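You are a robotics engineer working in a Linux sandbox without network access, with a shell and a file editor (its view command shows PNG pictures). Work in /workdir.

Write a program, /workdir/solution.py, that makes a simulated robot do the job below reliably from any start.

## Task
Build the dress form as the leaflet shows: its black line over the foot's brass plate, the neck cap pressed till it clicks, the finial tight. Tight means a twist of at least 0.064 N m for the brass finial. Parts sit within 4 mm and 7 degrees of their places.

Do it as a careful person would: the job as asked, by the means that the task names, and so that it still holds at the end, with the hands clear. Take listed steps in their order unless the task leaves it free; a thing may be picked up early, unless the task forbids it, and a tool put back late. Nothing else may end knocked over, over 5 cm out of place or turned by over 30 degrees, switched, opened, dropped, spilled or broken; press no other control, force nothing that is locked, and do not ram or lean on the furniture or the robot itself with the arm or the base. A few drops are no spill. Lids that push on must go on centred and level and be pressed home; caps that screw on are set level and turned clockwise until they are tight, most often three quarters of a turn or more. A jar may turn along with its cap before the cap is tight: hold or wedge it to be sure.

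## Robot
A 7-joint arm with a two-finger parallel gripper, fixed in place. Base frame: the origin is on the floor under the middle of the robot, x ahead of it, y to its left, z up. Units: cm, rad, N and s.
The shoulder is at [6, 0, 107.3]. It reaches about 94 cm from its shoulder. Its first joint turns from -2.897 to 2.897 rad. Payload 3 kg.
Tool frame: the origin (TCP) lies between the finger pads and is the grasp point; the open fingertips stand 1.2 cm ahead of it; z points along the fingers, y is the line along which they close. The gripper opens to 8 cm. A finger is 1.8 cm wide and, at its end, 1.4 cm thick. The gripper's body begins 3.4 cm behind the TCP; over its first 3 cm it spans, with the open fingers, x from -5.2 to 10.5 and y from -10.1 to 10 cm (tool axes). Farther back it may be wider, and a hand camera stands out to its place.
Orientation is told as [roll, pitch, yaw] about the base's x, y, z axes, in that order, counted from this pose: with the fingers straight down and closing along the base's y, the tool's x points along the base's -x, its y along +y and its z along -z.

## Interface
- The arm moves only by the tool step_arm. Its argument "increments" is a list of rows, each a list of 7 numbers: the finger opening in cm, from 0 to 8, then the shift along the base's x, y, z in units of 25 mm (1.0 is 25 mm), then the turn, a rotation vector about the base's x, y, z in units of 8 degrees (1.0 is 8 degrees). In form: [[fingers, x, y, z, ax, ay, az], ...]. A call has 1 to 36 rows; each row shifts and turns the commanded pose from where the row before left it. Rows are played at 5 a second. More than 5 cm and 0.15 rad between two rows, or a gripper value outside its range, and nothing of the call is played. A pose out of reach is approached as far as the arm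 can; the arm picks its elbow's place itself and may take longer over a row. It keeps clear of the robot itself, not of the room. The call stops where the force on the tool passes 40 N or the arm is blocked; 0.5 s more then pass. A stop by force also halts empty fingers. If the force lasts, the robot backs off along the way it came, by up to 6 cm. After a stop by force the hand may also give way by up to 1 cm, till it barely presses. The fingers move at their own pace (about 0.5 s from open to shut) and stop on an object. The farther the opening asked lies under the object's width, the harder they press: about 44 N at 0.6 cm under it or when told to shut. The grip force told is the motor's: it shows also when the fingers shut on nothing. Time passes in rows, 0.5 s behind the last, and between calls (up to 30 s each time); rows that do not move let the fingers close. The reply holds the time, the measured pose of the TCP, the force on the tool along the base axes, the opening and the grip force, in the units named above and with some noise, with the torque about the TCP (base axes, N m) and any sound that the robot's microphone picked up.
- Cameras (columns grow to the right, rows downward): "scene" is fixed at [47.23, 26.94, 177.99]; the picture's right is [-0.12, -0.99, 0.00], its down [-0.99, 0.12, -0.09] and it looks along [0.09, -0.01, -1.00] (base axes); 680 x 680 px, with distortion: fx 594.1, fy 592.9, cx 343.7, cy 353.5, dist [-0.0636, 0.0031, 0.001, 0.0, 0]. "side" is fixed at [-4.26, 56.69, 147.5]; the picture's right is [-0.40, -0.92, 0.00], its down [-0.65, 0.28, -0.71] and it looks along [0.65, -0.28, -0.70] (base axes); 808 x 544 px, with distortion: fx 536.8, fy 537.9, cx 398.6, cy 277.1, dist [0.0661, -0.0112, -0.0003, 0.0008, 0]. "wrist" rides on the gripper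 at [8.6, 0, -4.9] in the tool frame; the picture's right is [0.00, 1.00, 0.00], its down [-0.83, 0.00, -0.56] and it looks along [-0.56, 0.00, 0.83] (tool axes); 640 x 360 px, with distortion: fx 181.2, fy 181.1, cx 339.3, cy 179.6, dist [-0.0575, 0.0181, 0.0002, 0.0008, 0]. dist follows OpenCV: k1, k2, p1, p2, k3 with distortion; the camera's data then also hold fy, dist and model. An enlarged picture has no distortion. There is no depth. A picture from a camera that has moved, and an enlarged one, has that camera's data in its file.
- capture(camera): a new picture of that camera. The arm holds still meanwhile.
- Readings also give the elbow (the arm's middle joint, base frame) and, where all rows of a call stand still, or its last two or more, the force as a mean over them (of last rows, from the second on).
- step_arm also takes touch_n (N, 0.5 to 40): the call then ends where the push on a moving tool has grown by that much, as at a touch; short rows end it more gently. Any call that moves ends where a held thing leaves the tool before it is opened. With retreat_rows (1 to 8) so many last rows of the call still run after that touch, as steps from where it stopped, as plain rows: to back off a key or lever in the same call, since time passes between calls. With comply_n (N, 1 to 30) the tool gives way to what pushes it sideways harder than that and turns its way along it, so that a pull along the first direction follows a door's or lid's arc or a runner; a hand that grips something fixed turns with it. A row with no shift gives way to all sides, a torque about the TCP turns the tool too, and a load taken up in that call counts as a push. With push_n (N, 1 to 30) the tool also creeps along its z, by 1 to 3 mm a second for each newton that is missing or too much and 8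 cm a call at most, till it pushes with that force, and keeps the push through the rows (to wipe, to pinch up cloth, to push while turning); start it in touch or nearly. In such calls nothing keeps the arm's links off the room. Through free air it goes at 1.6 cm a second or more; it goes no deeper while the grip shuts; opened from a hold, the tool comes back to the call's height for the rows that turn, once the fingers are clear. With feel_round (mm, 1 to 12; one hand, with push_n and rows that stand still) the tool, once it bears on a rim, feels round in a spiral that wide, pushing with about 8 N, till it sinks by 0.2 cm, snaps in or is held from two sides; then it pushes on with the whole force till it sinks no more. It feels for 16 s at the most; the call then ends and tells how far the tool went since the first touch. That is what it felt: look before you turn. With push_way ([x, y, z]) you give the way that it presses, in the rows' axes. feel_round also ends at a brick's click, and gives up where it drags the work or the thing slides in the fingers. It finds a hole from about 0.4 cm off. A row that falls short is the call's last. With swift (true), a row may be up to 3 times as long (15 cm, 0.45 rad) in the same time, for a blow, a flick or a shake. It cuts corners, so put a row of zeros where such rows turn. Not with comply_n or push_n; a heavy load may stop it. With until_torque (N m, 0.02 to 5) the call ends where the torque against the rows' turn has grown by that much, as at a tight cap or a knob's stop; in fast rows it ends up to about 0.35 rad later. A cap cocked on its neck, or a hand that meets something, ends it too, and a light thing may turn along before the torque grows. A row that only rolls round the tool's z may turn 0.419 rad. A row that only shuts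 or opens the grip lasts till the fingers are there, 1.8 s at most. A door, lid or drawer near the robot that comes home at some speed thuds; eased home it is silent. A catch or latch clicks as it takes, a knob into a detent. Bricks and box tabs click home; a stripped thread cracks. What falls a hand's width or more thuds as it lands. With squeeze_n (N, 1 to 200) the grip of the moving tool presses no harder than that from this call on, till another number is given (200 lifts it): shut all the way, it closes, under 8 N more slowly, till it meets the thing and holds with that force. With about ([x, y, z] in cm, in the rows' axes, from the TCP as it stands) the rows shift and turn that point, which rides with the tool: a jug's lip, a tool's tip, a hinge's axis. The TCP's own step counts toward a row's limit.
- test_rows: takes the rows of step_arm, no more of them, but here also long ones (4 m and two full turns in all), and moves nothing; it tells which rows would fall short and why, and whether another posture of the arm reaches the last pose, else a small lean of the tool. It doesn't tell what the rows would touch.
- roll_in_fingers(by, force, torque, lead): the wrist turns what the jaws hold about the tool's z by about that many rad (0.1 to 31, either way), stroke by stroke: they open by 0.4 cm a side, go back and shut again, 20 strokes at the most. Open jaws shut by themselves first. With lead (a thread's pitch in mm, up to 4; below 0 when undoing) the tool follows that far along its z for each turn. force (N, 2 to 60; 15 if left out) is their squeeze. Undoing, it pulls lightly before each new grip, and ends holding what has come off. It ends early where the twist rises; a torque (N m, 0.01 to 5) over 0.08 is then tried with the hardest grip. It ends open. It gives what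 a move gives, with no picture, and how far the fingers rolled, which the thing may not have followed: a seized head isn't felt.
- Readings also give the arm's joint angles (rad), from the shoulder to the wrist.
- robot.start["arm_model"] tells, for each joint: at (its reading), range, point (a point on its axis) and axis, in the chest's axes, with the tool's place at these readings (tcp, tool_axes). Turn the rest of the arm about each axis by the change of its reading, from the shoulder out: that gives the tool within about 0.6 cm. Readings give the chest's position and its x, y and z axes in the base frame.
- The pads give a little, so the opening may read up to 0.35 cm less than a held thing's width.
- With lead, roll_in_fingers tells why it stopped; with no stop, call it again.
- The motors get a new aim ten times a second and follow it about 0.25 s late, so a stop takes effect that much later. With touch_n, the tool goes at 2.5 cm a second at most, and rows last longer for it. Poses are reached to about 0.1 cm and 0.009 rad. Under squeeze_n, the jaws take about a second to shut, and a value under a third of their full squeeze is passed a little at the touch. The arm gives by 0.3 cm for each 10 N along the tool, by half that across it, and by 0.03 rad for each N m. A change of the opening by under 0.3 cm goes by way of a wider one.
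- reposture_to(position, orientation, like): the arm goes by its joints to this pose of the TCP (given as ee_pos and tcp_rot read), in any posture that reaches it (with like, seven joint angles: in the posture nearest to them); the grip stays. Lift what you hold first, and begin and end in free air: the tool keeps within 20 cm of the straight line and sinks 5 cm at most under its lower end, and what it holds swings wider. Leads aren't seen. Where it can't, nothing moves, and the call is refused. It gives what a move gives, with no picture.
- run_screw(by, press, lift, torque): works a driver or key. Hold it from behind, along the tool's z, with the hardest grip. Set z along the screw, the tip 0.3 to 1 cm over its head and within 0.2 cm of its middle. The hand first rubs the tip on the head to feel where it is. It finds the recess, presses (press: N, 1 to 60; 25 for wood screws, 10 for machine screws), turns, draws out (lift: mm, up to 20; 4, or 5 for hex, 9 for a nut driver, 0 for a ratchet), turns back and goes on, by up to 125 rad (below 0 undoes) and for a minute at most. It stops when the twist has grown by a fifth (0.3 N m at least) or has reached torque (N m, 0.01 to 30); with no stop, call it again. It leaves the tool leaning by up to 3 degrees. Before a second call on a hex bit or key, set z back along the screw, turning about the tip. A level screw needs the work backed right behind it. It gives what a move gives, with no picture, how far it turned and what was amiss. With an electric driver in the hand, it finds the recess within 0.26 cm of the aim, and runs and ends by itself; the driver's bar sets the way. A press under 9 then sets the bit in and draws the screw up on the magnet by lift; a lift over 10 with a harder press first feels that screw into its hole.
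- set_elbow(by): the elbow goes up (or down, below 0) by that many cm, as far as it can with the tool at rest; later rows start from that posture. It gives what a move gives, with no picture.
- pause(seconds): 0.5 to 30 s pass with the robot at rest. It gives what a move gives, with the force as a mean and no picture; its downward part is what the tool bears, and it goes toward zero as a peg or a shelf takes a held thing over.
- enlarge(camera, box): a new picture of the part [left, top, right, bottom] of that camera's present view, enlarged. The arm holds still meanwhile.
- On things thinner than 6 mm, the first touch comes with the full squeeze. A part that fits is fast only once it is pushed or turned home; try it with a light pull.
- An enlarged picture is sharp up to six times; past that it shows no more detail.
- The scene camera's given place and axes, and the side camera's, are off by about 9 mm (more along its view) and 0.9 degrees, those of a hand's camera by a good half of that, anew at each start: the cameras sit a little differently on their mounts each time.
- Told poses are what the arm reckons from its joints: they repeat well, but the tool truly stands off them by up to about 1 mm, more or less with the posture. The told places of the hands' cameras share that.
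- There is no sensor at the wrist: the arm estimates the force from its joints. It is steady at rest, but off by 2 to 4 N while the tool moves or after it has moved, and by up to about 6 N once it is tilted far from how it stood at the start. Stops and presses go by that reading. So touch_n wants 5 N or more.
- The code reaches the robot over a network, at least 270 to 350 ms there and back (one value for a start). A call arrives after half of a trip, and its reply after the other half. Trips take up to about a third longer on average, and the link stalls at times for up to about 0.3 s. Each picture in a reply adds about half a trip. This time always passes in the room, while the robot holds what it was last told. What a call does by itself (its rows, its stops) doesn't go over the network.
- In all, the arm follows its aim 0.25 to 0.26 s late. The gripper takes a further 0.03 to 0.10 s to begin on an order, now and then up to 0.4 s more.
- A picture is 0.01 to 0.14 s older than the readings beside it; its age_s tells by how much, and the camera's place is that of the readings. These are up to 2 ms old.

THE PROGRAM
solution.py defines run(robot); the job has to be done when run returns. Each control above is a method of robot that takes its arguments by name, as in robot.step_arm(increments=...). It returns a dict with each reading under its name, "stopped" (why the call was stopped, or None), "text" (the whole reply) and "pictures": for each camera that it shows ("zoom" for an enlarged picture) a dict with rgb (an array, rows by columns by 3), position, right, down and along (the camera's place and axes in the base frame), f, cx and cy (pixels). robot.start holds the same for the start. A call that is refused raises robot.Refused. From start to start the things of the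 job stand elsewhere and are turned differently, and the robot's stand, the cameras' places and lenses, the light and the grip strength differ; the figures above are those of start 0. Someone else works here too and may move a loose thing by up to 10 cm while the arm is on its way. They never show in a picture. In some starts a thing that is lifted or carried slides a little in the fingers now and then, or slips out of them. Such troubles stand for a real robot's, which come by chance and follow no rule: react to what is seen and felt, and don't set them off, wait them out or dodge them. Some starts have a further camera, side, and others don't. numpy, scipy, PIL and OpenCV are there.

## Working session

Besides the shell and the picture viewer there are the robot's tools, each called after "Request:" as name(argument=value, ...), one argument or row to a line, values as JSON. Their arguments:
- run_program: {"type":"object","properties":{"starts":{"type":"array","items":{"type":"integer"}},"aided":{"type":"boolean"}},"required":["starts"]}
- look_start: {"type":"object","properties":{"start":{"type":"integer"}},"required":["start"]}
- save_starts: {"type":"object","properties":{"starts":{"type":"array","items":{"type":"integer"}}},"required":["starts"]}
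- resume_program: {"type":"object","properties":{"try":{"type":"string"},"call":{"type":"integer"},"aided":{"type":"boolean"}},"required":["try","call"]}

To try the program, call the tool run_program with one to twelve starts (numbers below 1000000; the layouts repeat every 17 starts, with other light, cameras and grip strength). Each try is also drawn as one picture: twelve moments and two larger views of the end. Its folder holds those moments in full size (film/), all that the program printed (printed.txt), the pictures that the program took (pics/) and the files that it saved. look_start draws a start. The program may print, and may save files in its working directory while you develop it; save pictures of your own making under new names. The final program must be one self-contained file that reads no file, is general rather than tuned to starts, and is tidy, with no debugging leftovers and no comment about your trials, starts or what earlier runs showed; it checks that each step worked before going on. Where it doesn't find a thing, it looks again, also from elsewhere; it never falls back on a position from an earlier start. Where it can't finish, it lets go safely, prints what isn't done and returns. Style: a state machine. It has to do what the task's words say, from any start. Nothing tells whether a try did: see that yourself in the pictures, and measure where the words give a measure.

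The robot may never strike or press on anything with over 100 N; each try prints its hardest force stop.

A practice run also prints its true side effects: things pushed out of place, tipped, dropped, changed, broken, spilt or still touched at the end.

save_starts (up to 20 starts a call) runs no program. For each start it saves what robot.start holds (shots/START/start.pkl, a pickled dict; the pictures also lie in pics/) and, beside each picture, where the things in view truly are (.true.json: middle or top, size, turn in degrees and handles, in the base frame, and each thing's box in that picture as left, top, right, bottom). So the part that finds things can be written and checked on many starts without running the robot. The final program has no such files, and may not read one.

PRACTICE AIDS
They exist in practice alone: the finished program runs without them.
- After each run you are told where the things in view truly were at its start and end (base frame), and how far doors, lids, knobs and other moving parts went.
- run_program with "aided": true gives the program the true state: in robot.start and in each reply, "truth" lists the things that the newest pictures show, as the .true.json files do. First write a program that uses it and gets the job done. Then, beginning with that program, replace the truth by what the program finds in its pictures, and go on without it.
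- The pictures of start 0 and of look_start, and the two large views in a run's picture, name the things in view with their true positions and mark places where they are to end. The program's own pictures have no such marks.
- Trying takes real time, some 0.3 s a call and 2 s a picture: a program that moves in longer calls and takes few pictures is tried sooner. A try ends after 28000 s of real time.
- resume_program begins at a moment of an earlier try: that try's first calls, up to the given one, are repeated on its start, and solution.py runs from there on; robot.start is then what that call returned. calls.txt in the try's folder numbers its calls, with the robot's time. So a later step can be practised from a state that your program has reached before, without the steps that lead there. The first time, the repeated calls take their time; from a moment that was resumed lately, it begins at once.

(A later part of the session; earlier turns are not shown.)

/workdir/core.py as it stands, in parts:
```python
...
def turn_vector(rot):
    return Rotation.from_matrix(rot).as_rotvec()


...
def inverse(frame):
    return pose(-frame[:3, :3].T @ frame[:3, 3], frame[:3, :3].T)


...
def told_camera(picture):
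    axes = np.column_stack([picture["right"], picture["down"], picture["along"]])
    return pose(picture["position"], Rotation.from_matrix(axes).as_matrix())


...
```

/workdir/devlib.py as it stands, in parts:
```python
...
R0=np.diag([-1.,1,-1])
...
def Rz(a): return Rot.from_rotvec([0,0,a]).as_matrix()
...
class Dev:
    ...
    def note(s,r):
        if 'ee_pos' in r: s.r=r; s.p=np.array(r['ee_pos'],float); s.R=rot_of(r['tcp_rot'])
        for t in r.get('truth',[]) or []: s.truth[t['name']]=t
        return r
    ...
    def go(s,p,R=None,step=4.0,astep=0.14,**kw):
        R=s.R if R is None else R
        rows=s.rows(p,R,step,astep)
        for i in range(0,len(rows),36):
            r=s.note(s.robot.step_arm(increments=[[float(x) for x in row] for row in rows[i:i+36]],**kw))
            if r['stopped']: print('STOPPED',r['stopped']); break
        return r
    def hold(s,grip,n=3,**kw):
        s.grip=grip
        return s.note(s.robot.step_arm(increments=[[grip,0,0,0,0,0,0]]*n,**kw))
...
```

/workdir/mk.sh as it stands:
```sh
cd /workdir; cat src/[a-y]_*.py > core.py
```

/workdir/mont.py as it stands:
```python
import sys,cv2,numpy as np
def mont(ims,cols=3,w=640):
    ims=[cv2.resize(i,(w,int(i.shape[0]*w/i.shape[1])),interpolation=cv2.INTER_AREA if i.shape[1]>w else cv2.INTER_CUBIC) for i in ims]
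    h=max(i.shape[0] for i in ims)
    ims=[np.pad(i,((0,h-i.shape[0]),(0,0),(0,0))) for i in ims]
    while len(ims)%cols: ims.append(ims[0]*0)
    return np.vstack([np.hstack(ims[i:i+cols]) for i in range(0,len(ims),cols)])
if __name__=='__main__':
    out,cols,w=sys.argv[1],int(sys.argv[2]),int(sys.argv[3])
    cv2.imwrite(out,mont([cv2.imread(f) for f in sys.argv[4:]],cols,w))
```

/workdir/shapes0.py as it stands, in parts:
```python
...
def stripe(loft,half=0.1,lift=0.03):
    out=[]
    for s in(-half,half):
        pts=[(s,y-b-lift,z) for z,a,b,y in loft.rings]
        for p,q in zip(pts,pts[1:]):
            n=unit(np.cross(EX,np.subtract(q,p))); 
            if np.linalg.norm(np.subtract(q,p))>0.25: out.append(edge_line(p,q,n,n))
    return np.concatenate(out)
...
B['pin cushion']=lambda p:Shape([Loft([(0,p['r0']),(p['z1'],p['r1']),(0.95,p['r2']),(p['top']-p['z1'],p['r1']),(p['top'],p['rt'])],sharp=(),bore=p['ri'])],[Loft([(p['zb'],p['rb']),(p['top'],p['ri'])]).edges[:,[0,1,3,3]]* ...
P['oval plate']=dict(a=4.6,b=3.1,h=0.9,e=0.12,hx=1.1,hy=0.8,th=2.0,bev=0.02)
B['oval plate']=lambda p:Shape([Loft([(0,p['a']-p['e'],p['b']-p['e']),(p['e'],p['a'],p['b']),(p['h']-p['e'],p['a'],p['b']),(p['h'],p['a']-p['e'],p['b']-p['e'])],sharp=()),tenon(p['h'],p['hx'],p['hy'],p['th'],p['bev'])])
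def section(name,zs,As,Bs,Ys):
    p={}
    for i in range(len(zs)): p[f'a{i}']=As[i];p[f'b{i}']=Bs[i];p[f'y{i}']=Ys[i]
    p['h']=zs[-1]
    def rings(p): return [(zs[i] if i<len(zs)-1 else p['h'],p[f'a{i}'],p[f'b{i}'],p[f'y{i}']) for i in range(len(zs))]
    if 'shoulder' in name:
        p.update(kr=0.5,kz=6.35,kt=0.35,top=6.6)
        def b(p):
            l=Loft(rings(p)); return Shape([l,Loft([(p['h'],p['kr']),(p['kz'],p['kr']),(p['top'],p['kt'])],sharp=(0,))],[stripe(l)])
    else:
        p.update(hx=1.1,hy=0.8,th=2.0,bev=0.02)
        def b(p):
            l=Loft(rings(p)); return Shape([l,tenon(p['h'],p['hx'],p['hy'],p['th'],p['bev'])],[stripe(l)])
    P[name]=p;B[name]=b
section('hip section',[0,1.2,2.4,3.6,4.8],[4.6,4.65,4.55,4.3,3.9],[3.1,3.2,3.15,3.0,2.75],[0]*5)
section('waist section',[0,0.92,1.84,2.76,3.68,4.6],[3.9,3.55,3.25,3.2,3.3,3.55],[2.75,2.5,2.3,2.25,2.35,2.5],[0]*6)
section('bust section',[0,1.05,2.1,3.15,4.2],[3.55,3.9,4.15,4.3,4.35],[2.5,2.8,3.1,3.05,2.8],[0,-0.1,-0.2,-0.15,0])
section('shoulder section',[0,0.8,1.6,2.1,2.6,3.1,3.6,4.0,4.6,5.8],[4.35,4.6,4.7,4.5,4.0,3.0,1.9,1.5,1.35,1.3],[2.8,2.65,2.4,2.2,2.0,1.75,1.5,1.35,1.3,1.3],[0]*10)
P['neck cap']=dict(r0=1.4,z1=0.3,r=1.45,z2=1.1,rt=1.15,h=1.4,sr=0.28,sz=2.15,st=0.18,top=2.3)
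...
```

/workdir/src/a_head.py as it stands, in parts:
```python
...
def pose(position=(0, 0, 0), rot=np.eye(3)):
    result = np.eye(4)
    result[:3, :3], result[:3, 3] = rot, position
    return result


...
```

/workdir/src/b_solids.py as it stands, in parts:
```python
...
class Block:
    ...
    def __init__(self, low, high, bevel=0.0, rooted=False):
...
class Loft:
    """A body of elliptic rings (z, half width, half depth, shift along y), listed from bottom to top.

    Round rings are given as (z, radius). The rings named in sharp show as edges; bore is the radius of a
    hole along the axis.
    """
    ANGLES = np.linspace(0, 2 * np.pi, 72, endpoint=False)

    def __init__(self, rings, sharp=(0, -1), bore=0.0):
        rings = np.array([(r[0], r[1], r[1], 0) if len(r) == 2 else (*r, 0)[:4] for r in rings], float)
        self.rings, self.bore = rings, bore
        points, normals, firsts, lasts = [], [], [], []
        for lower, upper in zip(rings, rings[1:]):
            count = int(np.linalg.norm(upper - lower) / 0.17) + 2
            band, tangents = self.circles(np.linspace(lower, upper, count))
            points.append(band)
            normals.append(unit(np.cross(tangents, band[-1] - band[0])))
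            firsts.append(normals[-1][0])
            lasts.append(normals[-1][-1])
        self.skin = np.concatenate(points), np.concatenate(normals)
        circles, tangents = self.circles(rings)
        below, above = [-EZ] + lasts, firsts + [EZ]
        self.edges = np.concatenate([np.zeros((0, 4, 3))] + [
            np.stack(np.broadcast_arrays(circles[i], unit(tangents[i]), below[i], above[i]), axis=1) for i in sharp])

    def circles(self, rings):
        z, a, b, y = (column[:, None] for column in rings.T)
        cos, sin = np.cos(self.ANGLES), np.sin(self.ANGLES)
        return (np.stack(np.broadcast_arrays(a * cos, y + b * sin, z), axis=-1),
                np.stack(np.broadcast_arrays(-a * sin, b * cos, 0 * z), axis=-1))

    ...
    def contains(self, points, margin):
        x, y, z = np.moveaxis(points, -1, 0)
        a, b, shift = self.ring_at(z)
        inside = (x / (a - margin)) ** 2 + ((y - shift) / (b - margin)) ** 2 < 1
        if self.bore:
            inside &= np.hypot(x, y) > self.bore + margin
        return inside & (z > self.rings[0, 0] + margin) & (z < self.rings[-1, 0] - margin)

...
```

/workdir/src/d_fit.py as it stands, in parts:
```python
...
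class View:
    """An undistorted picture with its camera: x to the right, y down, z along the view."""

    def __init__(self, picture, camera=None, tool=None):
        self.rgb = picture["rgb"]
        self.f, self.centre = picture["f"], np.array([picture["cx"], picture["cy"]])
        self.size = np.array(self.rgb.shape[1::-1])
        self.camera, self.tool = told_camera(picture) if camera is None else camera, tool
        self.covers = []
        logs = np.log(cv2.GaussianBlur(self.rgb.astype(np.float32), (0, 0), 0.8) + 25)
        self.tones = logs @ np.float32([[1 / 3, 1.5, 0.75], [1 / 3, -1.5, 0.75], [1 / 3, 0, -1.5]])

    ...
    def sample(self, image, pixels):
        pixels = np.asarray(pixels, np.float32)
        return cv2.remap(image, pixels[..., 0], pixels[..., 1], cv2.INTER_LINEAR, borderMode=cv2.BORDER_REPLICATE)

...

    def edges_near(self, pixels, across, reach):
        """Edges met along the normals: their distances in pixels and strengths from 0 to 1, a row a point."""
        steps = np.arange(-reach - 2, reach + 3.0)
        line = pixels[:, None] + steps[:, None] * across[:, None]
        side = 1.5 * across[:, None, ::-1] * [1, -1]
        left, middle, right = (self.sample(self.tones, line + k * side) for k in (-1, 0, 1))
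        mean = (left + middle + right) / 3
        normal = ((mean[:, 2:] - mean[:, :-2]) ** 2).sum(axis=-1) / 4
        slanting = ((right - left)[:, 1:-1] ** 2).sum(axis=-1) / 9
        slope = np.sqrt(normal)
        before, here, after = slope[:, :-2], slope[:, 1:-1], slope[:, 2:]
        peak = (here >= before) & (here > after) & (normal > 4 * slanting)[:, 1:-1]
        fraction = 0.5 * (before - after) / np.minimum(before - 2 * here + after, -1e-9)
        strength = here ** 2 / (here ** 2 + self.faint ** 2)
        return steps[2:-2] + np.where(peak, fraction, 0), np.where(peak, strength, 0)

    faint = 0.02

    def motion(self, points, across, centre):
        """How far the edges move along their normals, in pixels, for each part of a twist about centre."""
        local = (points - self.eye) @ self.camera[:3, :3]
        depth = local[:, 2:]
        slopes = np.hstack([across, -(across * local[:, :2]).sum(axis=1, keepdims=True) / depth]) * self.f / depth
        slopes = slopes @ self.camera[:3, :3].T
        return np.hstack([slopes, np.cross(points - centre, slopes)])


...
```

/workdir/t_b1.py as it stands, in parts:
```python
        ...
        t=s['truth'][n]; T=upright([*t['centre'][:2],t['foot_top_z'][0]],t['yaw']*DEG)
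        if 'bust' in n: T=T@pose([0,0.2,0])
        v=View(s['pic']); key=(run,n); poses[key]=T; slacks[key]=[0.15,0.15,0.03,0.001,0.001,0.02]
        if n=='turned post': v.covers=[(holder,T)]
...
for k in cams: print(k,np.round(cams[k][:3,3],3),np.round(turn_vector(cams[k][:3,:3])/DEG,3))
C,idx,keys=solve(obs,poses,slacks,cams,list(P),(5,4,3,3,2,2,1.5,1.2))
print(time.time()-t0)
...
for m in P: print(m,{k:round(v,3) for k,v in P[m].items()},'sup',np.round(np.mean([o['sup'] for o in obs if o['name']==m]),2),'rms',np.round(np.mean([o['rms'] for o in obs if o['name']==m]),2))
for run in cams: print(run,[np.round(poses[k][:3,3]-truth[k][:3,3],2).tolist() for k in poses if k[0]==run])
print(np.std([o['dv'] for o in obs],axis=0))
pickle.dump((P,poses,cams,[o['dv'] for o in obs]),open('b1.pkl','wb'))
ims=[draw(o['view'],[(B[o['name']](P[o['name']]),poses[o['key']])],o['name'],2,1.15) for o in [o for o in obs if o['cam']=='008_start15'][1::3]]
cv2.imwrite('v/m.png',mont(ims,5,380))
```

View /workdir/v/m.png

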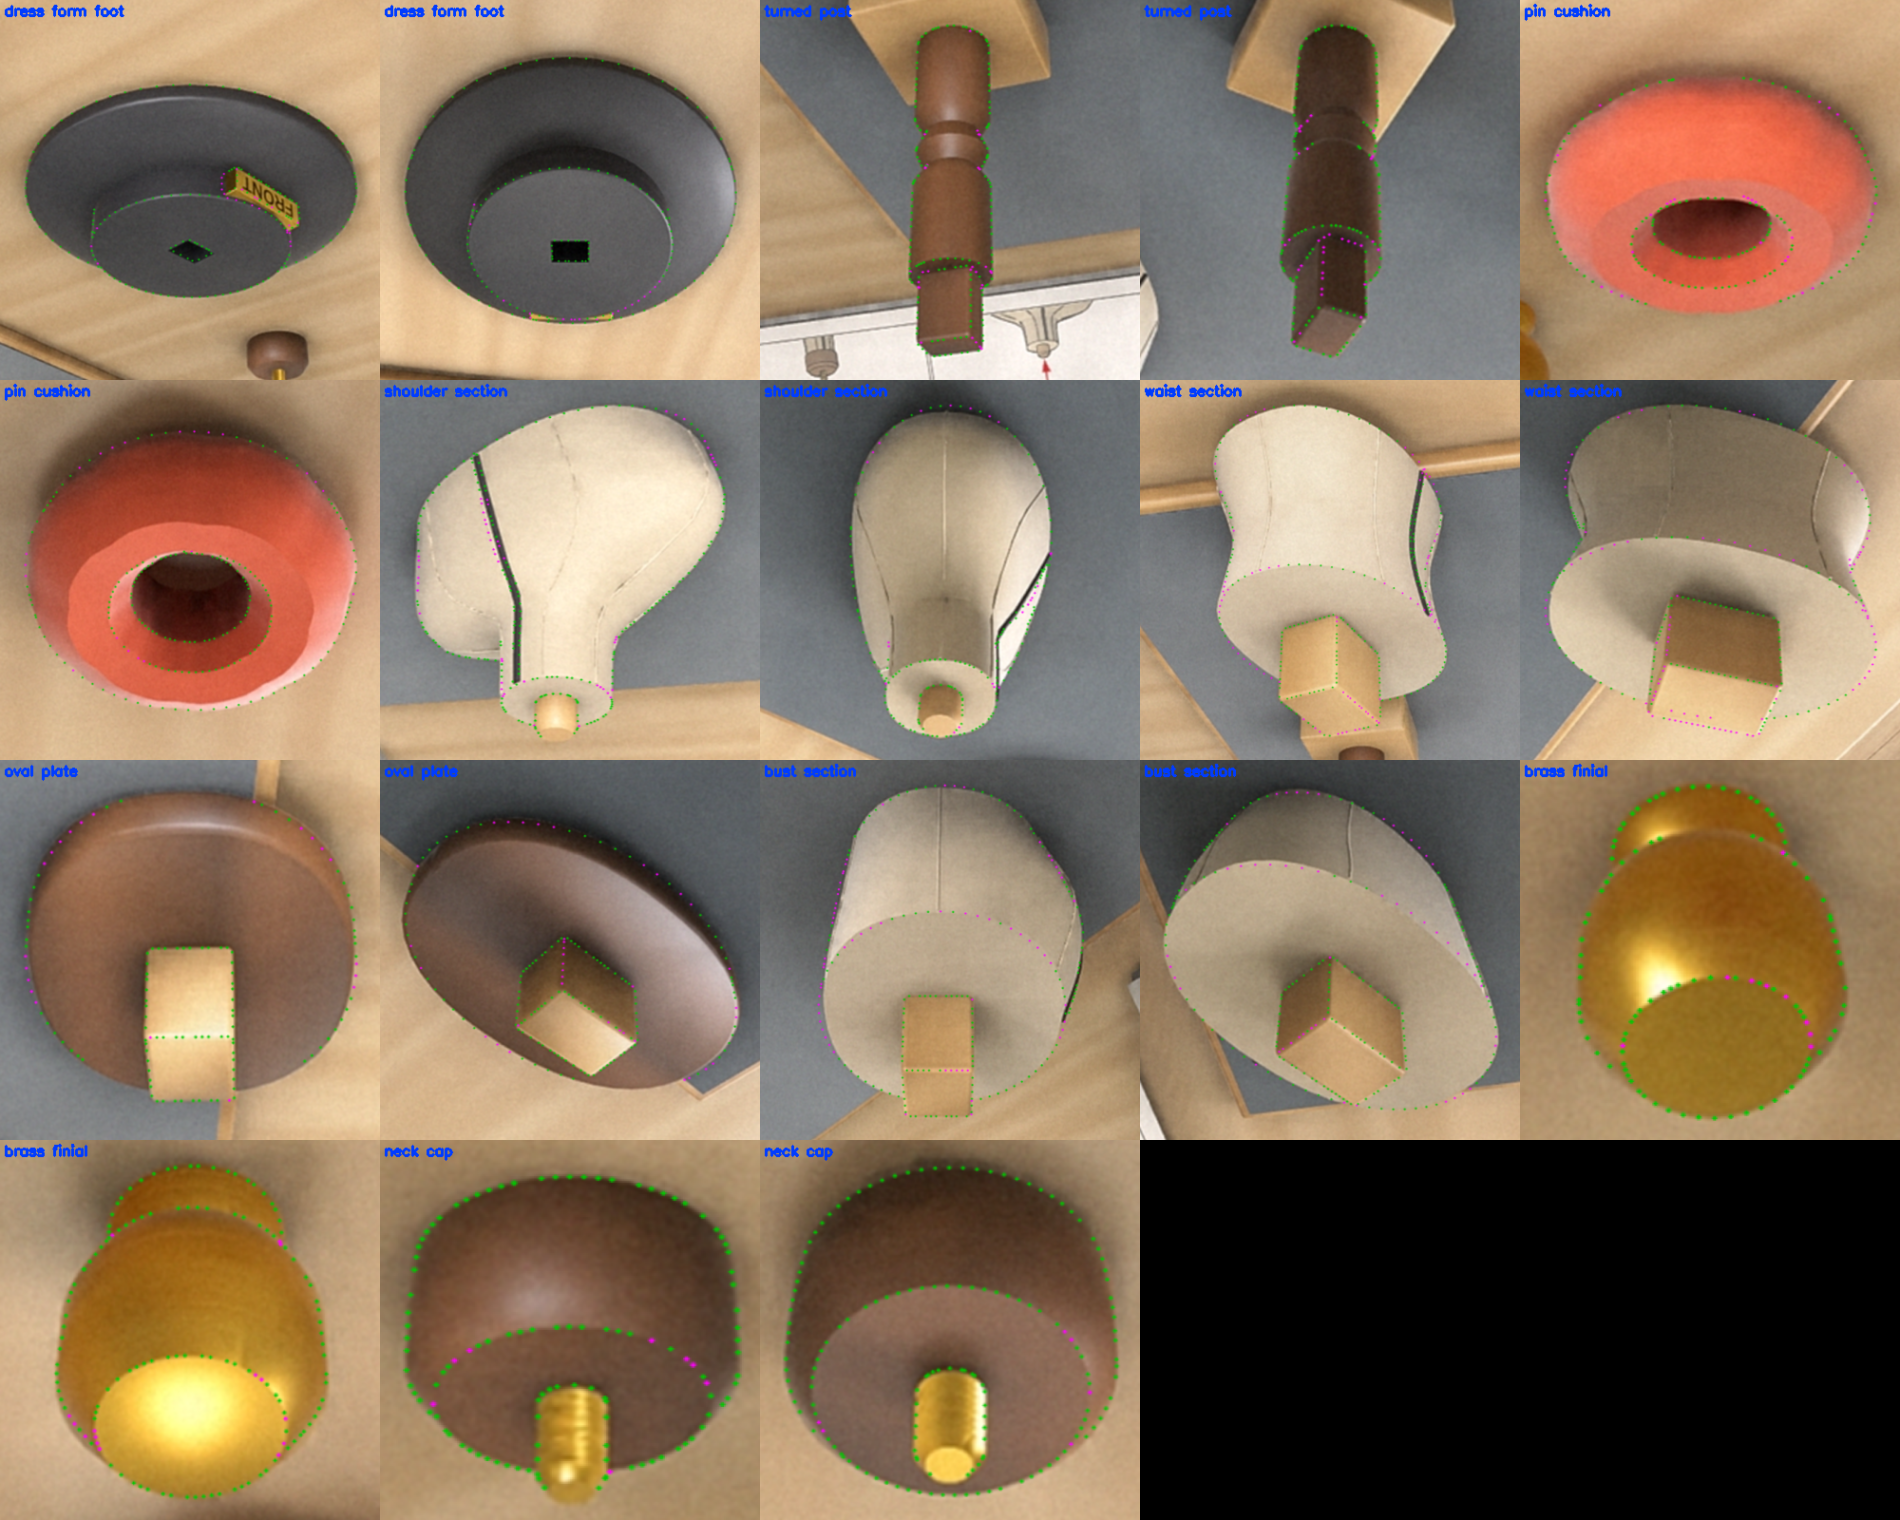

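```bash
cd /workdir; python3 - <<'EOF'
import re
s=open('src/b_solids.py').read()
s=s.replace('''    """A body of elliptic rings (z, half width, half depth, shift along y), listed from bottom to top.

    Round rings are given as (z, radius). The rings named in sharp show as edges; bore is the radius of a
    hole along the axis.
    """''','''    """A body of oval rings (z, half width, half depth, shift along y), listed from bottom to top.

    Round rings are given as (z, radius); a power over 2 makes the ovals squarer. The rings named in sharp
    show as edges; bore is the radius of a hole along the axis.
    """''')
s=s.replace("def __init__(self, rings, sharp=(0, -1), bore=0.0):","def __init__(self, rings, sharp=(0, -1), bore=0.0, power=2.0):")
s=s.replace("self.rings, self.bore = rings, bore","self.rings, self.bore, self.power = rings, bore, power")
s=s.replace('''        return (np.stack(np.broadcast_arrays(a * cos, y + b * sin, z), axis=-1),
                np.stack(np.broadcast_arrays(-a * sin, b * cos, 0 * z), axis=-1))''','''        swell = (np.abs(cos) ** self.power + np.abs(sin) ** self.power) ** (-1 / self.power)
        points = np.stack(np.broadcast_arrays(a * swell * cos, y + b * swell * sin, z), axis=-1)
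        return points, np.roll(points, -1, axis=1) - np.roll(points, 1, axis=1)''')
s=s.replace("inside = (x / (a - margin)) ** 2 + ((y - shift) / (b - margin)) ** 2 < 1","inside = np.abs(x / (a - margin)) ** self.power + np.abs((y - shift) / (b - margin)) ** self.power < 1")
open('src/b_solids.py','w').write(s)
s=open('src/d_fit.py').read()
a=s.index("    def edges_near"); b=s.index("    def motion")
s=s[:a]+'''    def edges_near(self, pixels, across, reach):
        """Edges met along the normals: their distances in pixels and strengths from 0 to 1, a row a point.

        Sharp edges count more than the soft ones of shadows.
        """
        steps = np.arange(-reach - 4, reach + 5.0)
        line = pixels[:, None] + steps[:, None] * across[:, None]
        side = 1.5 * across[:, None, ::-1] * [1, -1]
        left, middle, right = (self.sample(self.tones, line + k * side) for k in (-1, 0, 1))
        mean = (left + middle + right) / 3
        change = (mean[:, 2:] - mean[:, :-2]) / 2
        slope = np.linalg.norm(change, axis=-1)
        slanting = np.linalg.norm((right - left)[:, 4:-4], axis=-1) / 3
        before, here, after = slope[:, 2:-4], slope[:, 3:-3], slope[:, 4:-2]
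        peak = (here >= before) & (here > after) & (here > 2 * slanting)
        fraction = 0.5 * (before - after) / np.minimum(before - 2 * here + after, -1e-9)
        flanks = ((change[:, :-6] + change[:, 6:]) * change[:, 3:-3]).sum(axis=-1) / (2 * here + 1e-9)
        sharp = np.maximum(here - np.maximum(flanks, 0), 0)
        strength = sharp ** 2 / (sharp ** 2 + self.FAINT ** 2)
        return steps[4:-4] + np.where(peak, fraction, 0), np.where(peak, strength, 0)

'''+s[b:]
s=s.replace('''x to the right, y down, z along the view."""
''','''x to the right, y down, z along the view."""
    FAINT = 0.016
''')
open('src/d_fit.py','w').write(s)
s=open('shapes0.py').read()
s=s.replace("P['oval plate']=dict(a=4.6,b=3.1,h=0.9,e=0.12,hx=1.1,hy=0.8,th=2.0,bev=0.02)","P['oval plate']=dict(a=4.6,b=3.1,h=0.95,e=0.12,hx=1.17,hy=0.78,th=1.92,bev=0.01,pw=2.2)")
s=s.replace("p['b']-p['e'])],sharp=())","p['b']-p['e'])],sharp=(),power=p['pw'])")
s=s.replace("p['h']=zs[-1]","p['h']=zs[-1];p['pw']=2.2;p['sw']=0.1;p['sl']=0.03")
s=s.replace("l=Loft(rings(p));","l=Loft(rings(p),power=p['pw']);").replace("[stripe(l)]","[stripe(l,p['sw'],p['sl'])]")
s=s.replace("p.update(hx=1.1,hy=0.8,th=2.0,bev=0.02)","p.update(hx=1.17,hy=0.78,th=1.92,bev=0.01)")
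s=s.replace("[4.6,4.65,4.55,4.3,3.9],[3.1,3.2,3.15,3.0,2.75],[0]*5","[4.6,4.65,4.6,4.35,3.9],[3.1,3.2,3.2,3.0,2.75],[0.05,0.2,0.2,0.05,0]")
s=s.replace("[3.55,3.9,4.15,4.3,4.35],[2.5,2.8,3.1,3.05,2.8],[0,-0.1,-0.2,-0.15,0]","[3.55,3.8,4.05,4.2,4.35],[2.5,2.85,3.08,3.03,2.8],[-0.14,-0.3,-0.44,-0.28,-0.09]")
s=s.replace("[4.35,4.6,4.7,4.5,4.0,3.0,1.9,1.5,1.35,1.3]","[4.35,4.6,4.7,4.65,4.25,3.25,2.1,1.48,1.33,1.28]")
open('shapes0.py','w').write(s)
s=open('t_b1.py').read()
s=s.replace("(5,4,3,3,2,2,1.5,1.2)","(5,4,4,3,3,3,2,2,2,1.5,1.5,1.2)").replace("if 'bust' in n: T=T@pose([0,0.2,0])","if 'bust' in n: T=T@pose([0,0.42,0])\n        if 'hip' in n: T=T@pose([0,-0.2,0])")
s=s.replace("slacks[key]=[0.15,0.15,0.03,","slacks[key]=[0.15,0.15,0.02,")
s=s.replace("for run in cams: print(run,[","if 0: print(run,[")
s=s.replace("[o for o in obs if o['cam']=='008_start15'][1::3]]","[o for o in obs if o['cam']=='008_start11' and ('sect' in o['name'] or 'plate' in o['name'])][::2]]").replace("mont(ims,5,380)","mont(ims,4,400)")
open('t_b1.py','w').write(s)
EOF
sh mk.sh; python3 t_b1.py
```

```text
3.5407774448394775
006_start7 [0.092 0.08  0.899] [ 0.047  0.277 -0.106]
008_start4 [ 0.163  0.246 -0.712] [-0.205  0.726  0.364]
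008_start15 [ 0.48  -0.122  0.748] [0.459 0.486 0.011]
008_start11 [-0.346 -0.097  0.154] [-0.543 -0.363  0.017]
32.15409207344055
006_start7 [0.088 0.001 0.886] [-0.146  0.288 -0.106]
008_start4 [ 0.178  0.25  -0.743] [-0.192  0.689  0.375]
008_start15 [ 0.47  -0.136  0.743] [ 0.412  0.507 -0.068]
008_start11 [-0.362 -0.081  0.133] [-0.489 -0.324 -0.001]
dress form foot {'r': 5.752, 'z1': 0.452, 'r1': 5.5, 'z2': 0.6, 'z3': 1.0, 'hub': 3.373, 'top': 2.354, 'hx': 0.608, 'hy': 0.457, 'px': 1.505, 'py': 3.546, 'pz0': 1.439, 'pz1': 2.206} sup 0.77 rms 0.51
turned post {'hx': 0.586, 'hy': 0.407, 'r': 0.881, 'za': 1.62, 'zb': 7.809, 'top': 9.375, 'g0': 3.751, 'g1': 4.194, 'g2': 4.685, 'rg': 0.621, 'rb': 0.829, 'bev': 0.011} sup 0.73 rms 0.49
pin cushion {'r0': 2.309, 'z1': 0.352, 'r1': 2.715, 'r2': 2.879, 'rt': 2.222, 'ri': 1.381, 'rb': 1.019, 'zb': 1.451, 'top': 1.846} sup 0.82 rms 0.72
oval plate {'a': 4.573, 'b': 3.078, 'h': 0.98, 'e': 0.161, 'hx': 1.179, 'hy': 0.786, 'th': 1.919, 'bev': 0.006, 'pw': 2.298} sup 0.82 rms 0.49
hip section {'a0': 4.606, 'b0': 3.119, 'y0': 0.09, 'a1': 4.671, 'b1': 3.21, 'y1': 0.131, 'a2': 4.664, 'b2': 3.219, 'y2': 0.166, 'a3': 4.34, 'b3': 3.041, 'y3': 0.111, 'a4': 3.897, 'b4': 2.754, 'y4': 0.038, 'h': 4.77, 'pw': 2.284, 'sw': 0.097, 'sl': -0.045, 'hx': 1.155, 'hy': 0.758, 'th': 1.911, 'bev': -0.017} sup 0.77 rms 0.5
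waist section {'a0': 3.905, 'b0': 2.757, 'y0': 0.034, 'a1': 3.554, 'b1': 2.554, 'y1': -0.003, 'a2': 3.258, 'b2': 2.321, 'y2': -0.031, 'a3': 3.136, 'b3': 2.287, 'y3': -0.064, 'a4': 3.339, 'b4': 2.372, 'y4': -0.075, 'a5': 3.542, 'b5': 2.489, 'y5': -0.15, 'h': 4.588, 'pw': 2.293, 'sw': 0.098, 'sl': -0.013, 'hx': 1.143, 'hy': 0.767, 'th': 1.953, 'bev': -0.008} sup 0.77 rms 0.64
bust section {'a0': 3.562, 'b0': 2.469, 'y0': -0.128, 'a1': 3.853, 'b1': 2.824, 'y1': -0.325, 'a2': 3.999, 'b2': 3.056, 'y2': -0.452, 'a3': 4.211, 'b3': 2.996, 'y3': -0.287, 'a4': 4.338, 'b4': 2.816, 'y4': -0.096, 'h': 4.178, 'pw': 2.282, 'sw': 0.102, 'sl': 0.028, 'hx': 1.147, 'hy': 0.761, 'th': 1.899, 'bev': -0.023} sup 0.73 rms 0.62
shoulder section {'a0': 4.339, 'b0': 2.83, 'y0': -0.103, 'a1': 4.602, 'b1': 2.636, 'y1': -0.007, 'a2': 4.804, 'b2': 2.389, 'y2': 0.062, 'a3': 4.724, 'b3': 2.18, 'y3': 0.078, 'a4': 4.307, 'b4': 1.961, 'y4': 0.09, 'a5': 3.207, 'b5': 1.704, 'y5': 0.097, 'a6': 1.943, 'b6': 1.436, 'y6': 0.066, 'a7': 1.373, 'b7': 1.325, 'y7': 0.011, 'a8': 1.249, 'b8': 1.339, 'y8': -0.003, 'a9': 1.253, 'b9': 1.258, 'y9': -0.001, 'h': 5.776, 'pw': 2.285, 'sw': 0.103, 'sl': -0.019, 'kr': 0.488, 'kz': 6.376, 'kt': 0.356, 'top': 6.601} sup 0.85 rms 0.38
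neck cap {'r0': 1.388, 'z1': 0.541, 'r': 1.438, 'z2': 1.052, 'rt': 1.195, 'h': 1.4, 'sr': 0.293, 'sz': 2.112, 'st': 0.195, 'top': 2.295} sup 0.88 rms 0.53
brass finial {'r0': 0.748, 'z1': 0.071, 'r1': 0.786, 'z2': 0.566, 'r2': 0.636, 'z3': 0.864, 'r3': 0.948, 'z4': 1.277, 'r4': 1.101, 'z5': 2.03, 'r5': 1.143, 'top': 2.635, 'rt': 0.797} sup 0.87 rms 0.63
[1.06318479e-02 1.08681605e-02 6.24743551e-03 2.23015901e-04
 2.21833078e-04 4.73349847e-05]
```

View /workdir/v/m.png

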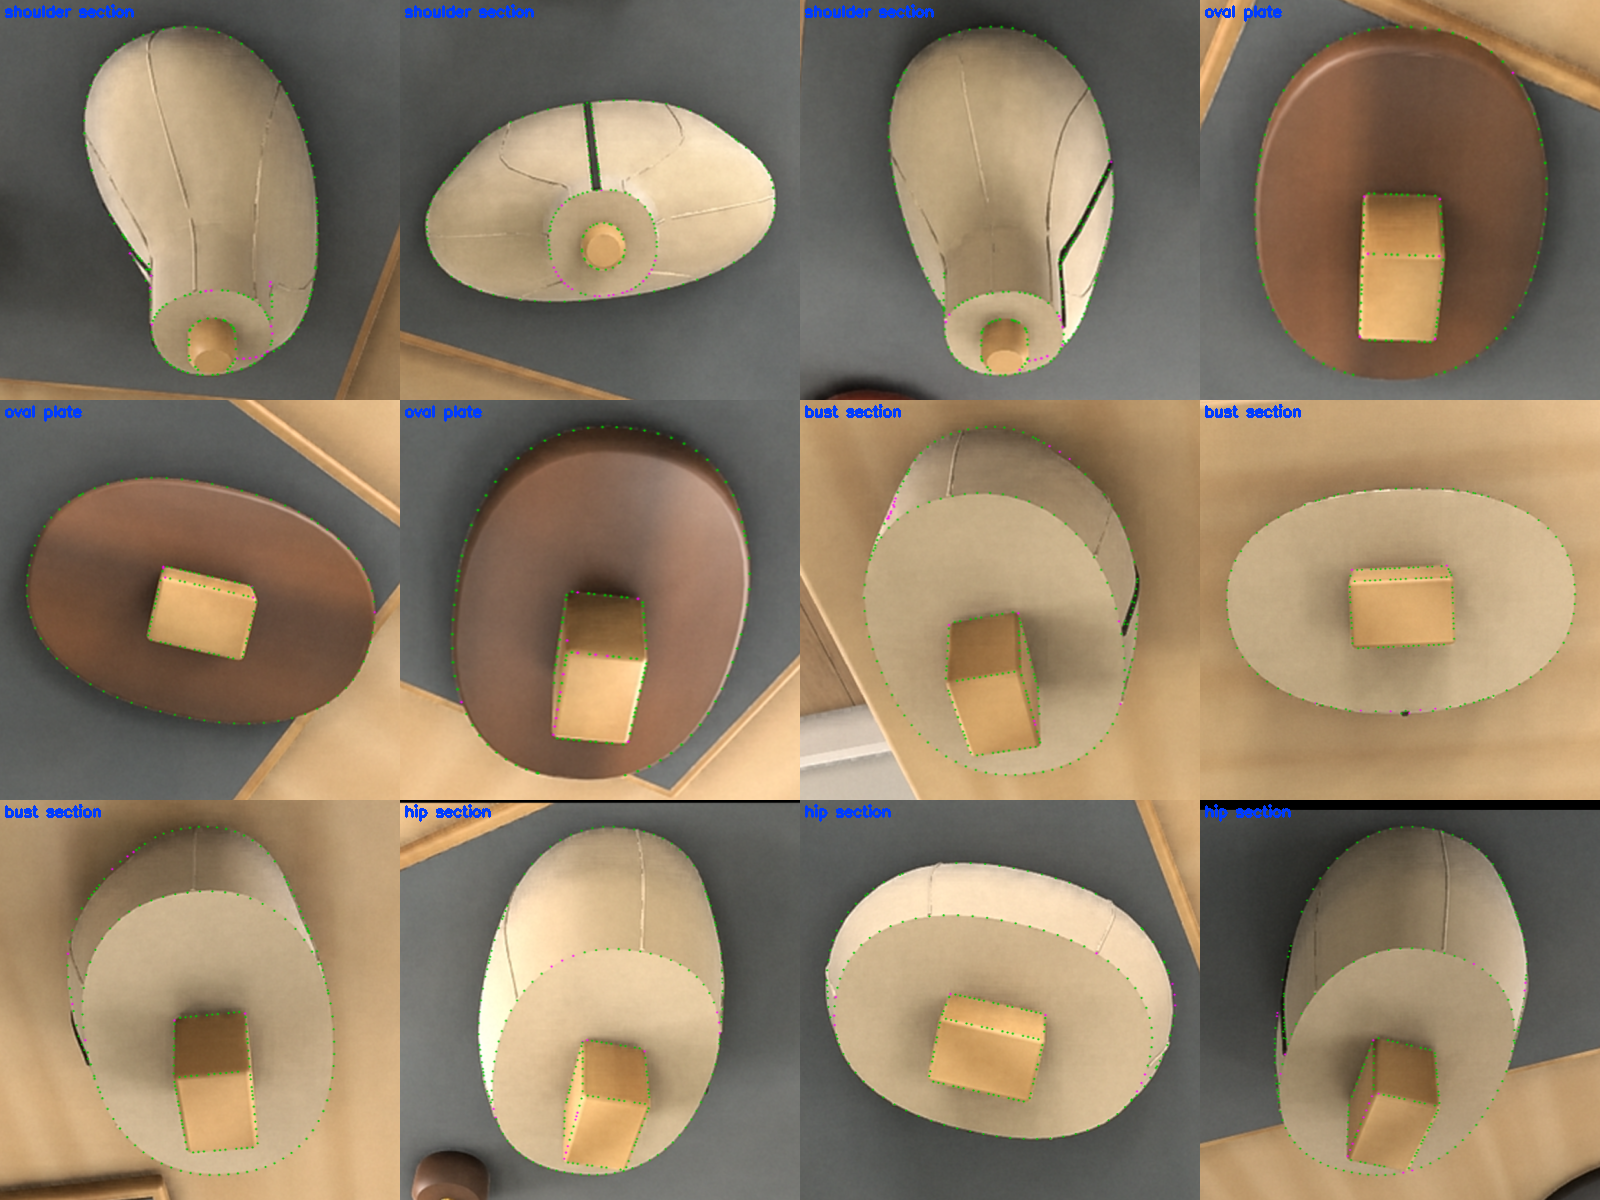

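```bash
cd /workdir; python3 - <<'EOF'
import pickle,cv2,numpy as np
from mont import mont
from core import *
ims=[]
for run in ['008_start15','008_start4']:
    S=pickle.load(open(f'runs/{run}/shots.pkl','rb'))
    for s in S[:9]:
        c=inverse(pose(s['p'],s['R']))@told_camera(s['pic'])
        if s is S[0] or s is S[3]: print(run,s['opening'],np.round(c[:3,3],3),np.round(turn_vector(c[:3,:3]),4),s['pic']['f'])
    ims+=[S[i]['pic']['rgb'][:,:,::-1] for i in (0,1,2)] if run[-1]=='5' else [S[i]['pic']['rgb'][:,:,::-1] for i in (3,4,6)]
cv2.imwrite('v/m.png',mont(ims,2,800))
S=pickle.load(open(f'runs/006_start7/shots.pkl','rb'))
C=np.array([np.r_[c[:3,3],turn_vector(c[:3,:3])] for c in [inverse(pose(s['p'],s['R']))@told_camera(s['pic']) for s in S]])
print(C.mean(0),C.std(0))
print([s['p'].tolist() for s in S[:3]],[turn_vector(s['R']@np.diag([-1,1,-1])).round(4).tolist() for s in S[:3]])
EOF
```

```text
008_start15 8.0 [ 8.63  -0.054 -4.85 ] [-0.4689 -0.4678  1.5202] 437.3
008_start15 4.99 [ 8.63  -0.054 -4.85 ] [-0.4688 -0.4677  1.5202] 437.3
008_start4 8.01 [ 8.67   0.023 -4.87 ] [-0.4681 -0.4667  1.5193] 437.3
008_start4 5.01 [ 8.67   0.023 -4.87 ] [-0.4681 -0.4667  1.5193] 437.3
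[ 8.59393071e+00 -2.42444552e-03 -4.88472180e+00 -4.66864593e-01
 -4.68206556e-01  1.52089901e+00] [0.03340802 0.02736651 0.03073321 0.00189868 0.00167684 0.00258847]
[[56.81, 35.93, 91.02], [52.79, 24.86, 91.6], [64.32, 21.96, 91.08]] [[-0.052, -0.1236, -0.7342], [0.0611, -0.2387, 0.4828], [0.1156, -0.0986, 1.7112]]
```

View /workdir/v/m.png

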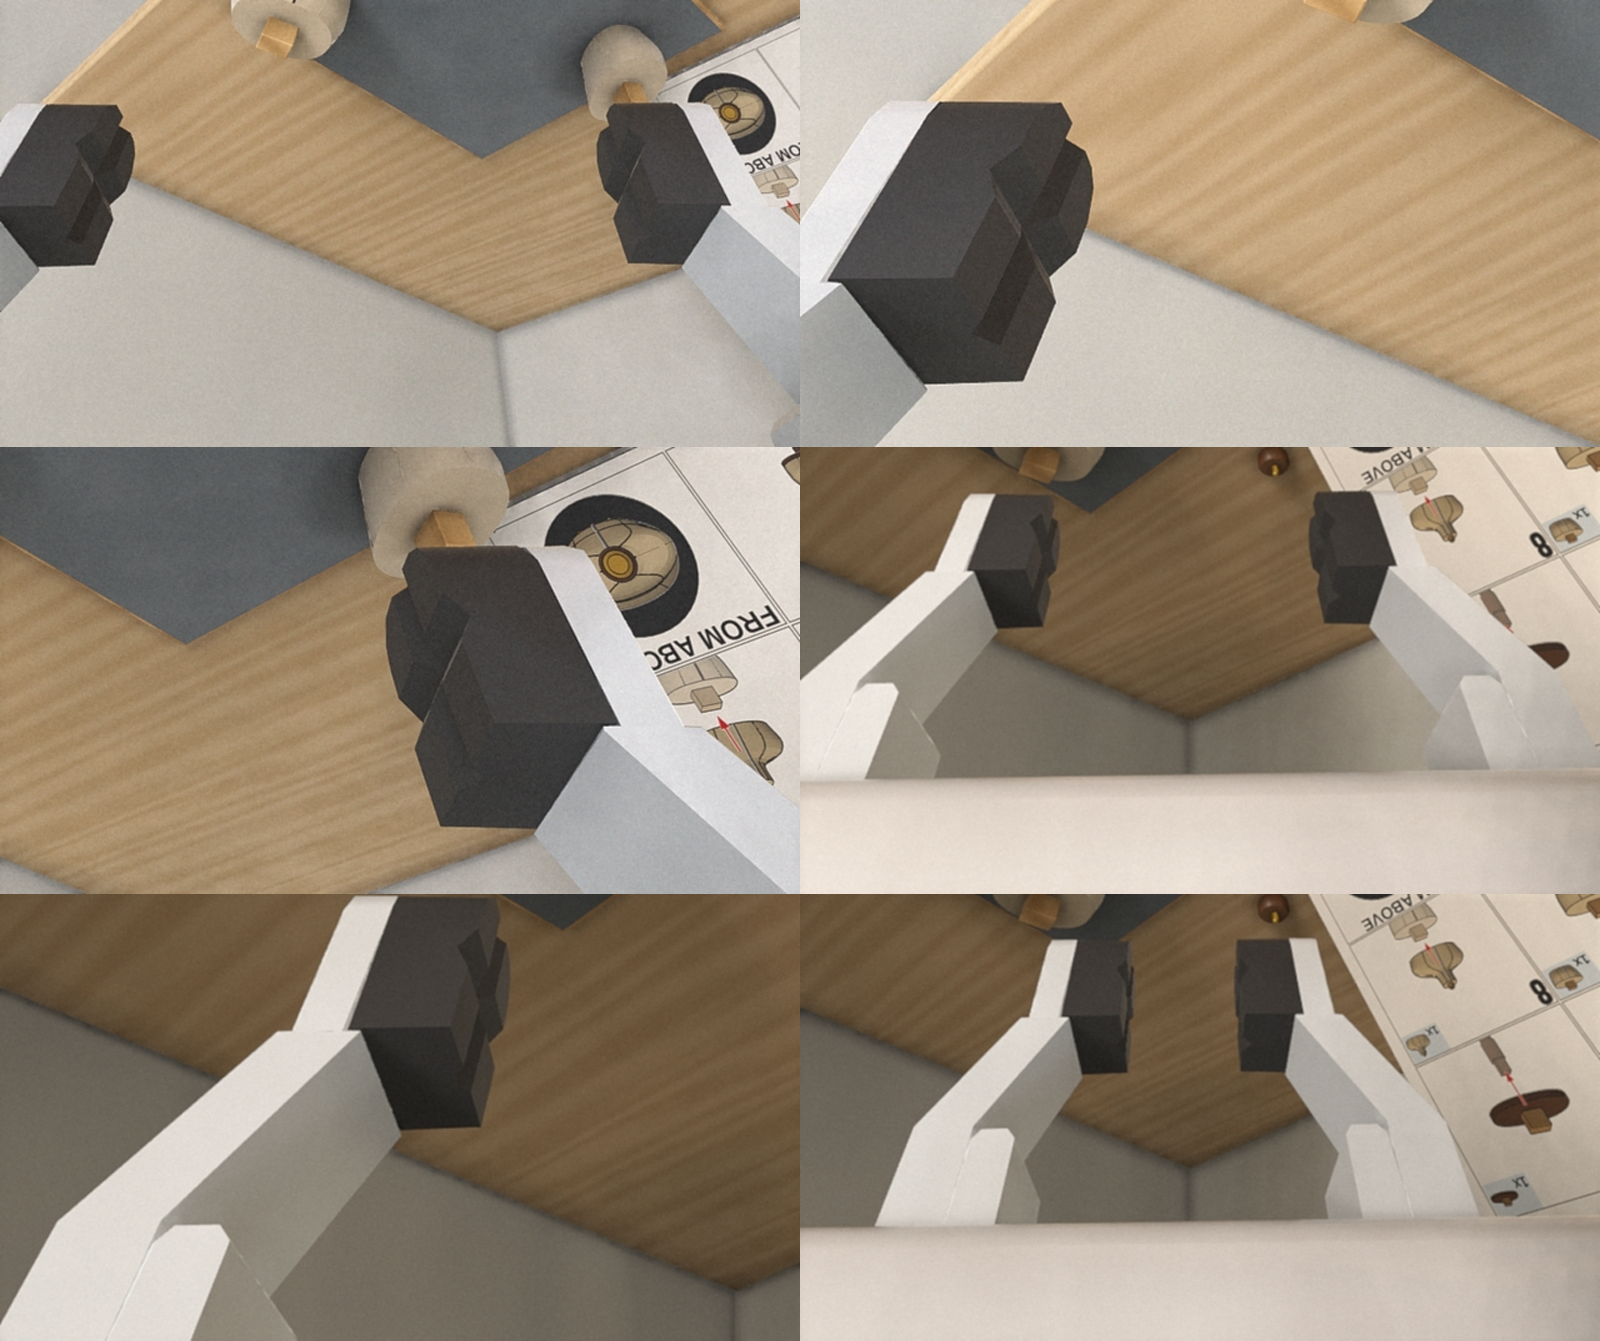

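```bash
cd /workdir; tail -8 runs/007_start7/calls.txt; cat > exp5.py <<'EOF'
def short(r): return '; '.join(l for l in r['text'].split('\n') if not l.startswith(('joint','elbow','chest')))
def look_truth(d):
    d.note(d.robot.capture(camera='side'))
    print('   ',[(n[:5],t['centre'],t['yaw']) for n,t in d.truth.items() if 'board' not in n and 'leaf' not in n])
def run(robot):
    d=Dev(robot)
    for k in range(5):
        r=d.note(robot.roll_in_fingers(by=8,force=15,torque=0.075,lead=0.8)); print(short(r))
        look_truth(d)
        if r['stopped']: break
    d.grip=4; d.hold(4,3)
    yaw=d.r['tcp_rot'][2]
    d.go(d.p,Rz(0.8)@R0)
    for k in range(2):
        d.hold(0,5,squeeze_n=40)
        for j in range(10):
            r=d.note(robot.step_arm(increments=[[0,0,0,0,0,0,-0.25]]*2+[[0,0,0,0,0,0,0]]*4)); print(r['tcp_rot'],r['wrist_torque'],r['contact_force'],r['stopped'],r.get('heard'))
        look_truth(d)
        d.hold(4,3)
    d.go(d.p+[0,0,6])
    # settling
    for step in ([0,-10,0],[0,0.03,0],[0,0.03,0],[0,0.03,0],[0.05,0,0],[0.05,0,0],[0,0,0.05],[-10,0,3]):
        n=int(np.linalg.norm(step)/4)+1
        r=d.note(robot.step_arm(increments=[[4,*(np.array(step)/n/2.5),0,0,0]]*n)); print(step,r['ee_pos'],r['tcp_rot'])
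        for j in range(2):
            c=robot.enlarge(camera='wrist',box=[300,160,380,200])['pictures']['zoom']
            r=d.note(robot.pause(seconds=0.5))
            A=np.column_stack([c['right'],c['down'],c['along']])
            print('    ',r['ee_pos'],r['tcp_rot'],r['mean force'],np.round(d.R.T@(c['position']-d.p),3),np.round(Rot.from_matrix(d.R.T@A).as_rotvec(),4))
EOF
cat devlib.py exp5.py > solution.py
```

```text
246 512.5 s enlarge
247 514.9 s step_arm
248 532.4 s step_arm
249 591.5 s roll_in_fingers
250 591.8 s enlarge
251 593.8 s step_arm
252 595.5 s step_arm
253 595.9 s enlarge
```

Request:
resume_program(
  try="runs/007_start7",
  call=249,
  aided=true,
)

```text
start 7: the program ran to its end; ended at 784 s after 75 calls; force stops 0; side effects: none; picture: runs/009_start7/film.png
truly, at the start (base frame, cm): dress form foot middle [63.1, 30.3, 75.2], turned 158.0 degrees; pin cushion middle [37.5, 24.9, 74.9], turned 14.0 degrees; turned post middle [47.2, 41.5, 79.6], turned -45.0 degrees; oval plate middle [23.8, 49.6, 76.2], turned 28.0 degrees; hip section middle [82.7, 17.9, 78.2], turned -3.0 degrees; waist section middle [55.8, 43.7, 78.1], turned 139.0 degrees; bust section middle [79.0, 1.3, 77.9], turned -70.0 degrees; shoulder section middle [34.4, 41.3, 78.1], turned -168.0 degrees; neck cap middle [56.0, 15.3, 75.1], turned -58.0 degrees; brass finial middle [66.8, 1.8, 76.2], turned -135.0 degrees; dress form parts board middle [41.5, 47.2, 75.2], turned -45.0 degrees
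truly, at the end (base frame, cm): dress form foot middle [63.1, 30.3, 75.2], turned 157.0 degrees; pin cushion middle [63.1, 30.3, 77.3], turned 24.0 degrees; turned post middle [63.1, 30.3, 79.5], turned 162.0 degrees; oval plate middle [63.1, 30.3, 84.0], turned 166.0 degrees; hip section middle [63.0, 30.1, 86.9], turned 166.0 degrees; waist section middle [63.1, 30.2, 91.6], turned 164.0 degrees; bust section middle [63.2, 30.7, 96.0], turned 161.0 degrees; shoulder section middle [63.1, 30.4, 100.4], turned 159.0 degrees; neck cap middle [63.1, 30.3, 104.0], turned -48.0 degrees; brass finial middle [63.1, 30.3, 105.7], turned -125.0 degrees
91.6], 133.0), ('bust ', [63.3, 30.5, 96.0], 130.0), ('shoul', [63.1, 30.4, 100.4], 126.0), ('neck ', [63.0, 30.3, 104.0], -81.0), ('brass', [63.0, 30.3, 105.7], -158.0)]
[0, -10, 0] [62.85, 20.37, 112.26] [0.002, 0.002, -0.6]
     [62.85, 20.4, 112.27] [0.0, 0.0, -0.6] [0.56, -1.17, -0.11] [ 8.543  0.02  -4.91 ] [-0.4684 -0.4677  1.5213]
     [62.85, 20.39, 112.28] [0.0, 0.0, -0.6] [0.75, -0.83, 0.11] [ 8.566  0.053 -4.89 ] [-0.4679 -0.4682  1.5208]
[0, 0.03, 0] [62.85, 20.39, 112.28] [0.0, 0.0, -0.6]
     [62.85, 20.4, 112.28] [0.0, 0.0, -0.6] [0.65, -0.87, -0.09] [ 8.56   0.044 -4.89 ] [-0.4679 -0.4681  1.5208]
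     [62.85, 20.39, 112.28] [0.0, 0.0, -0.6] [0.77, -0.79, -0.4] [ 8.566  0.053 -4.88 ] [-0.4679 -0.4682  1.5208]
[0, 0.03, 0] [62.85, 20.4, 112.28] [0.0, 0.0, -0.6]
     [62.85, 20.4, 112.28] [0.0, 0.0, -0.6] [0.78, -1.04, -0.04] [ 8.56   0.044 -4.89 ] [-0.4679 -0.4681  1.5208]
     [62.85, 20.4, 112.28] [0.0, 0.0, -0.6] [0.21, -0.93, 0.04] [ 8.56   0.044 -4.88 ] [-0.4679 -0.4682  1.5208]
[0, 0.03, 0] [62.88, 20.5, 112.27] [0.0, 0.0, -0.6]
     [62.88, 20.49, 112.28] [0.0, 0.0, -0.6] [0.4, -1.42, -0.83] [ 8.577  0.033 -4.88 ] [-0.4676 -0.4682  1.5208]
     [62.88, 20.49, 112.28] [0.0, 0.0, -0.6] [0.61, -2.26, -0.64] [ 8.577  0.033 -4.89 ] [-0.4677 -0.4681  1.5208]
[0.05, 0, 0] [63.0, 20.48, 112.26] [0.0, 0.0, -0.6]
     [62.99, 20.48, 112.28] [0.0, 0.0, -0.6] [0.52, -3.24, -1.42] [ 8.582e+00  5.000e-03 -4.860e+00] [-0.4682 -0.4683  1.521 ]
     [62.99, 20.48, 112.28] [0.0, 0.0, -0.6] [0.34, -3.34, -1.37] [ 8.582e+00  5.000e-03 -4.870e+00] [-0.4683 -0.4683  1.5209]
[0.05, 0, 0] [62.99, 20.48, 112.28] [0.0, 0.0, -0.6]
     [62.99, 20.48, 112.28] [0.0, 0.0, -0.6] [0.21, -3.45, -0.9] [ 8.582e+00  5.000e-03 -4.870e+00] [-0.4683 -0.4683  1.521 ]
     [62.99, 20.48, 112.28] [0.0, 0.0, -0.6] [0.29, -3.68, -0.94] [ 8.582e+00  5.000e-03 -4.870e+00] [-0.4683 -0.4683  1.521 ]
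[0, 0, 0.05] [62.99, 20.48, 112.28] [0.0, 0.0, -0.6]
     [62.99, 20.48, 112.28] [0.0, 0.0, -0.6] [-0.02, -3.24, -0.79] [ 8.582e+00  5.000e-03 -4.870e+00] [-0.4683 -0.4683  1.521 ]
     [62.99, 20.48, 112.28] [0.0, 0.0, -0.6] [0.08, -3.18, -0.83] [ 8.582e+00  5.000e-03 -4.870e+00] [-0.4683 -0.4683  1.521 ]
[-10, 0, 3] [52.99, 20.41, 115.28] [0.002, -0.002, -0.6]
     [52.97, 20.44, 115.3] [0.0, 0.0, -0.6] [1.11, -1.69, 0.11] [ 8.621  0.027 -4.89 ] [-0.4683 -0.4682  1.5207]
     [52.97, 20.44, 115.3] [0.0, 0.0, -0.6] [0.75, -1.94, -0.44] [ 8.596  0.044 -4.89 ] [-0.468  -0.4683  1.5206]
```

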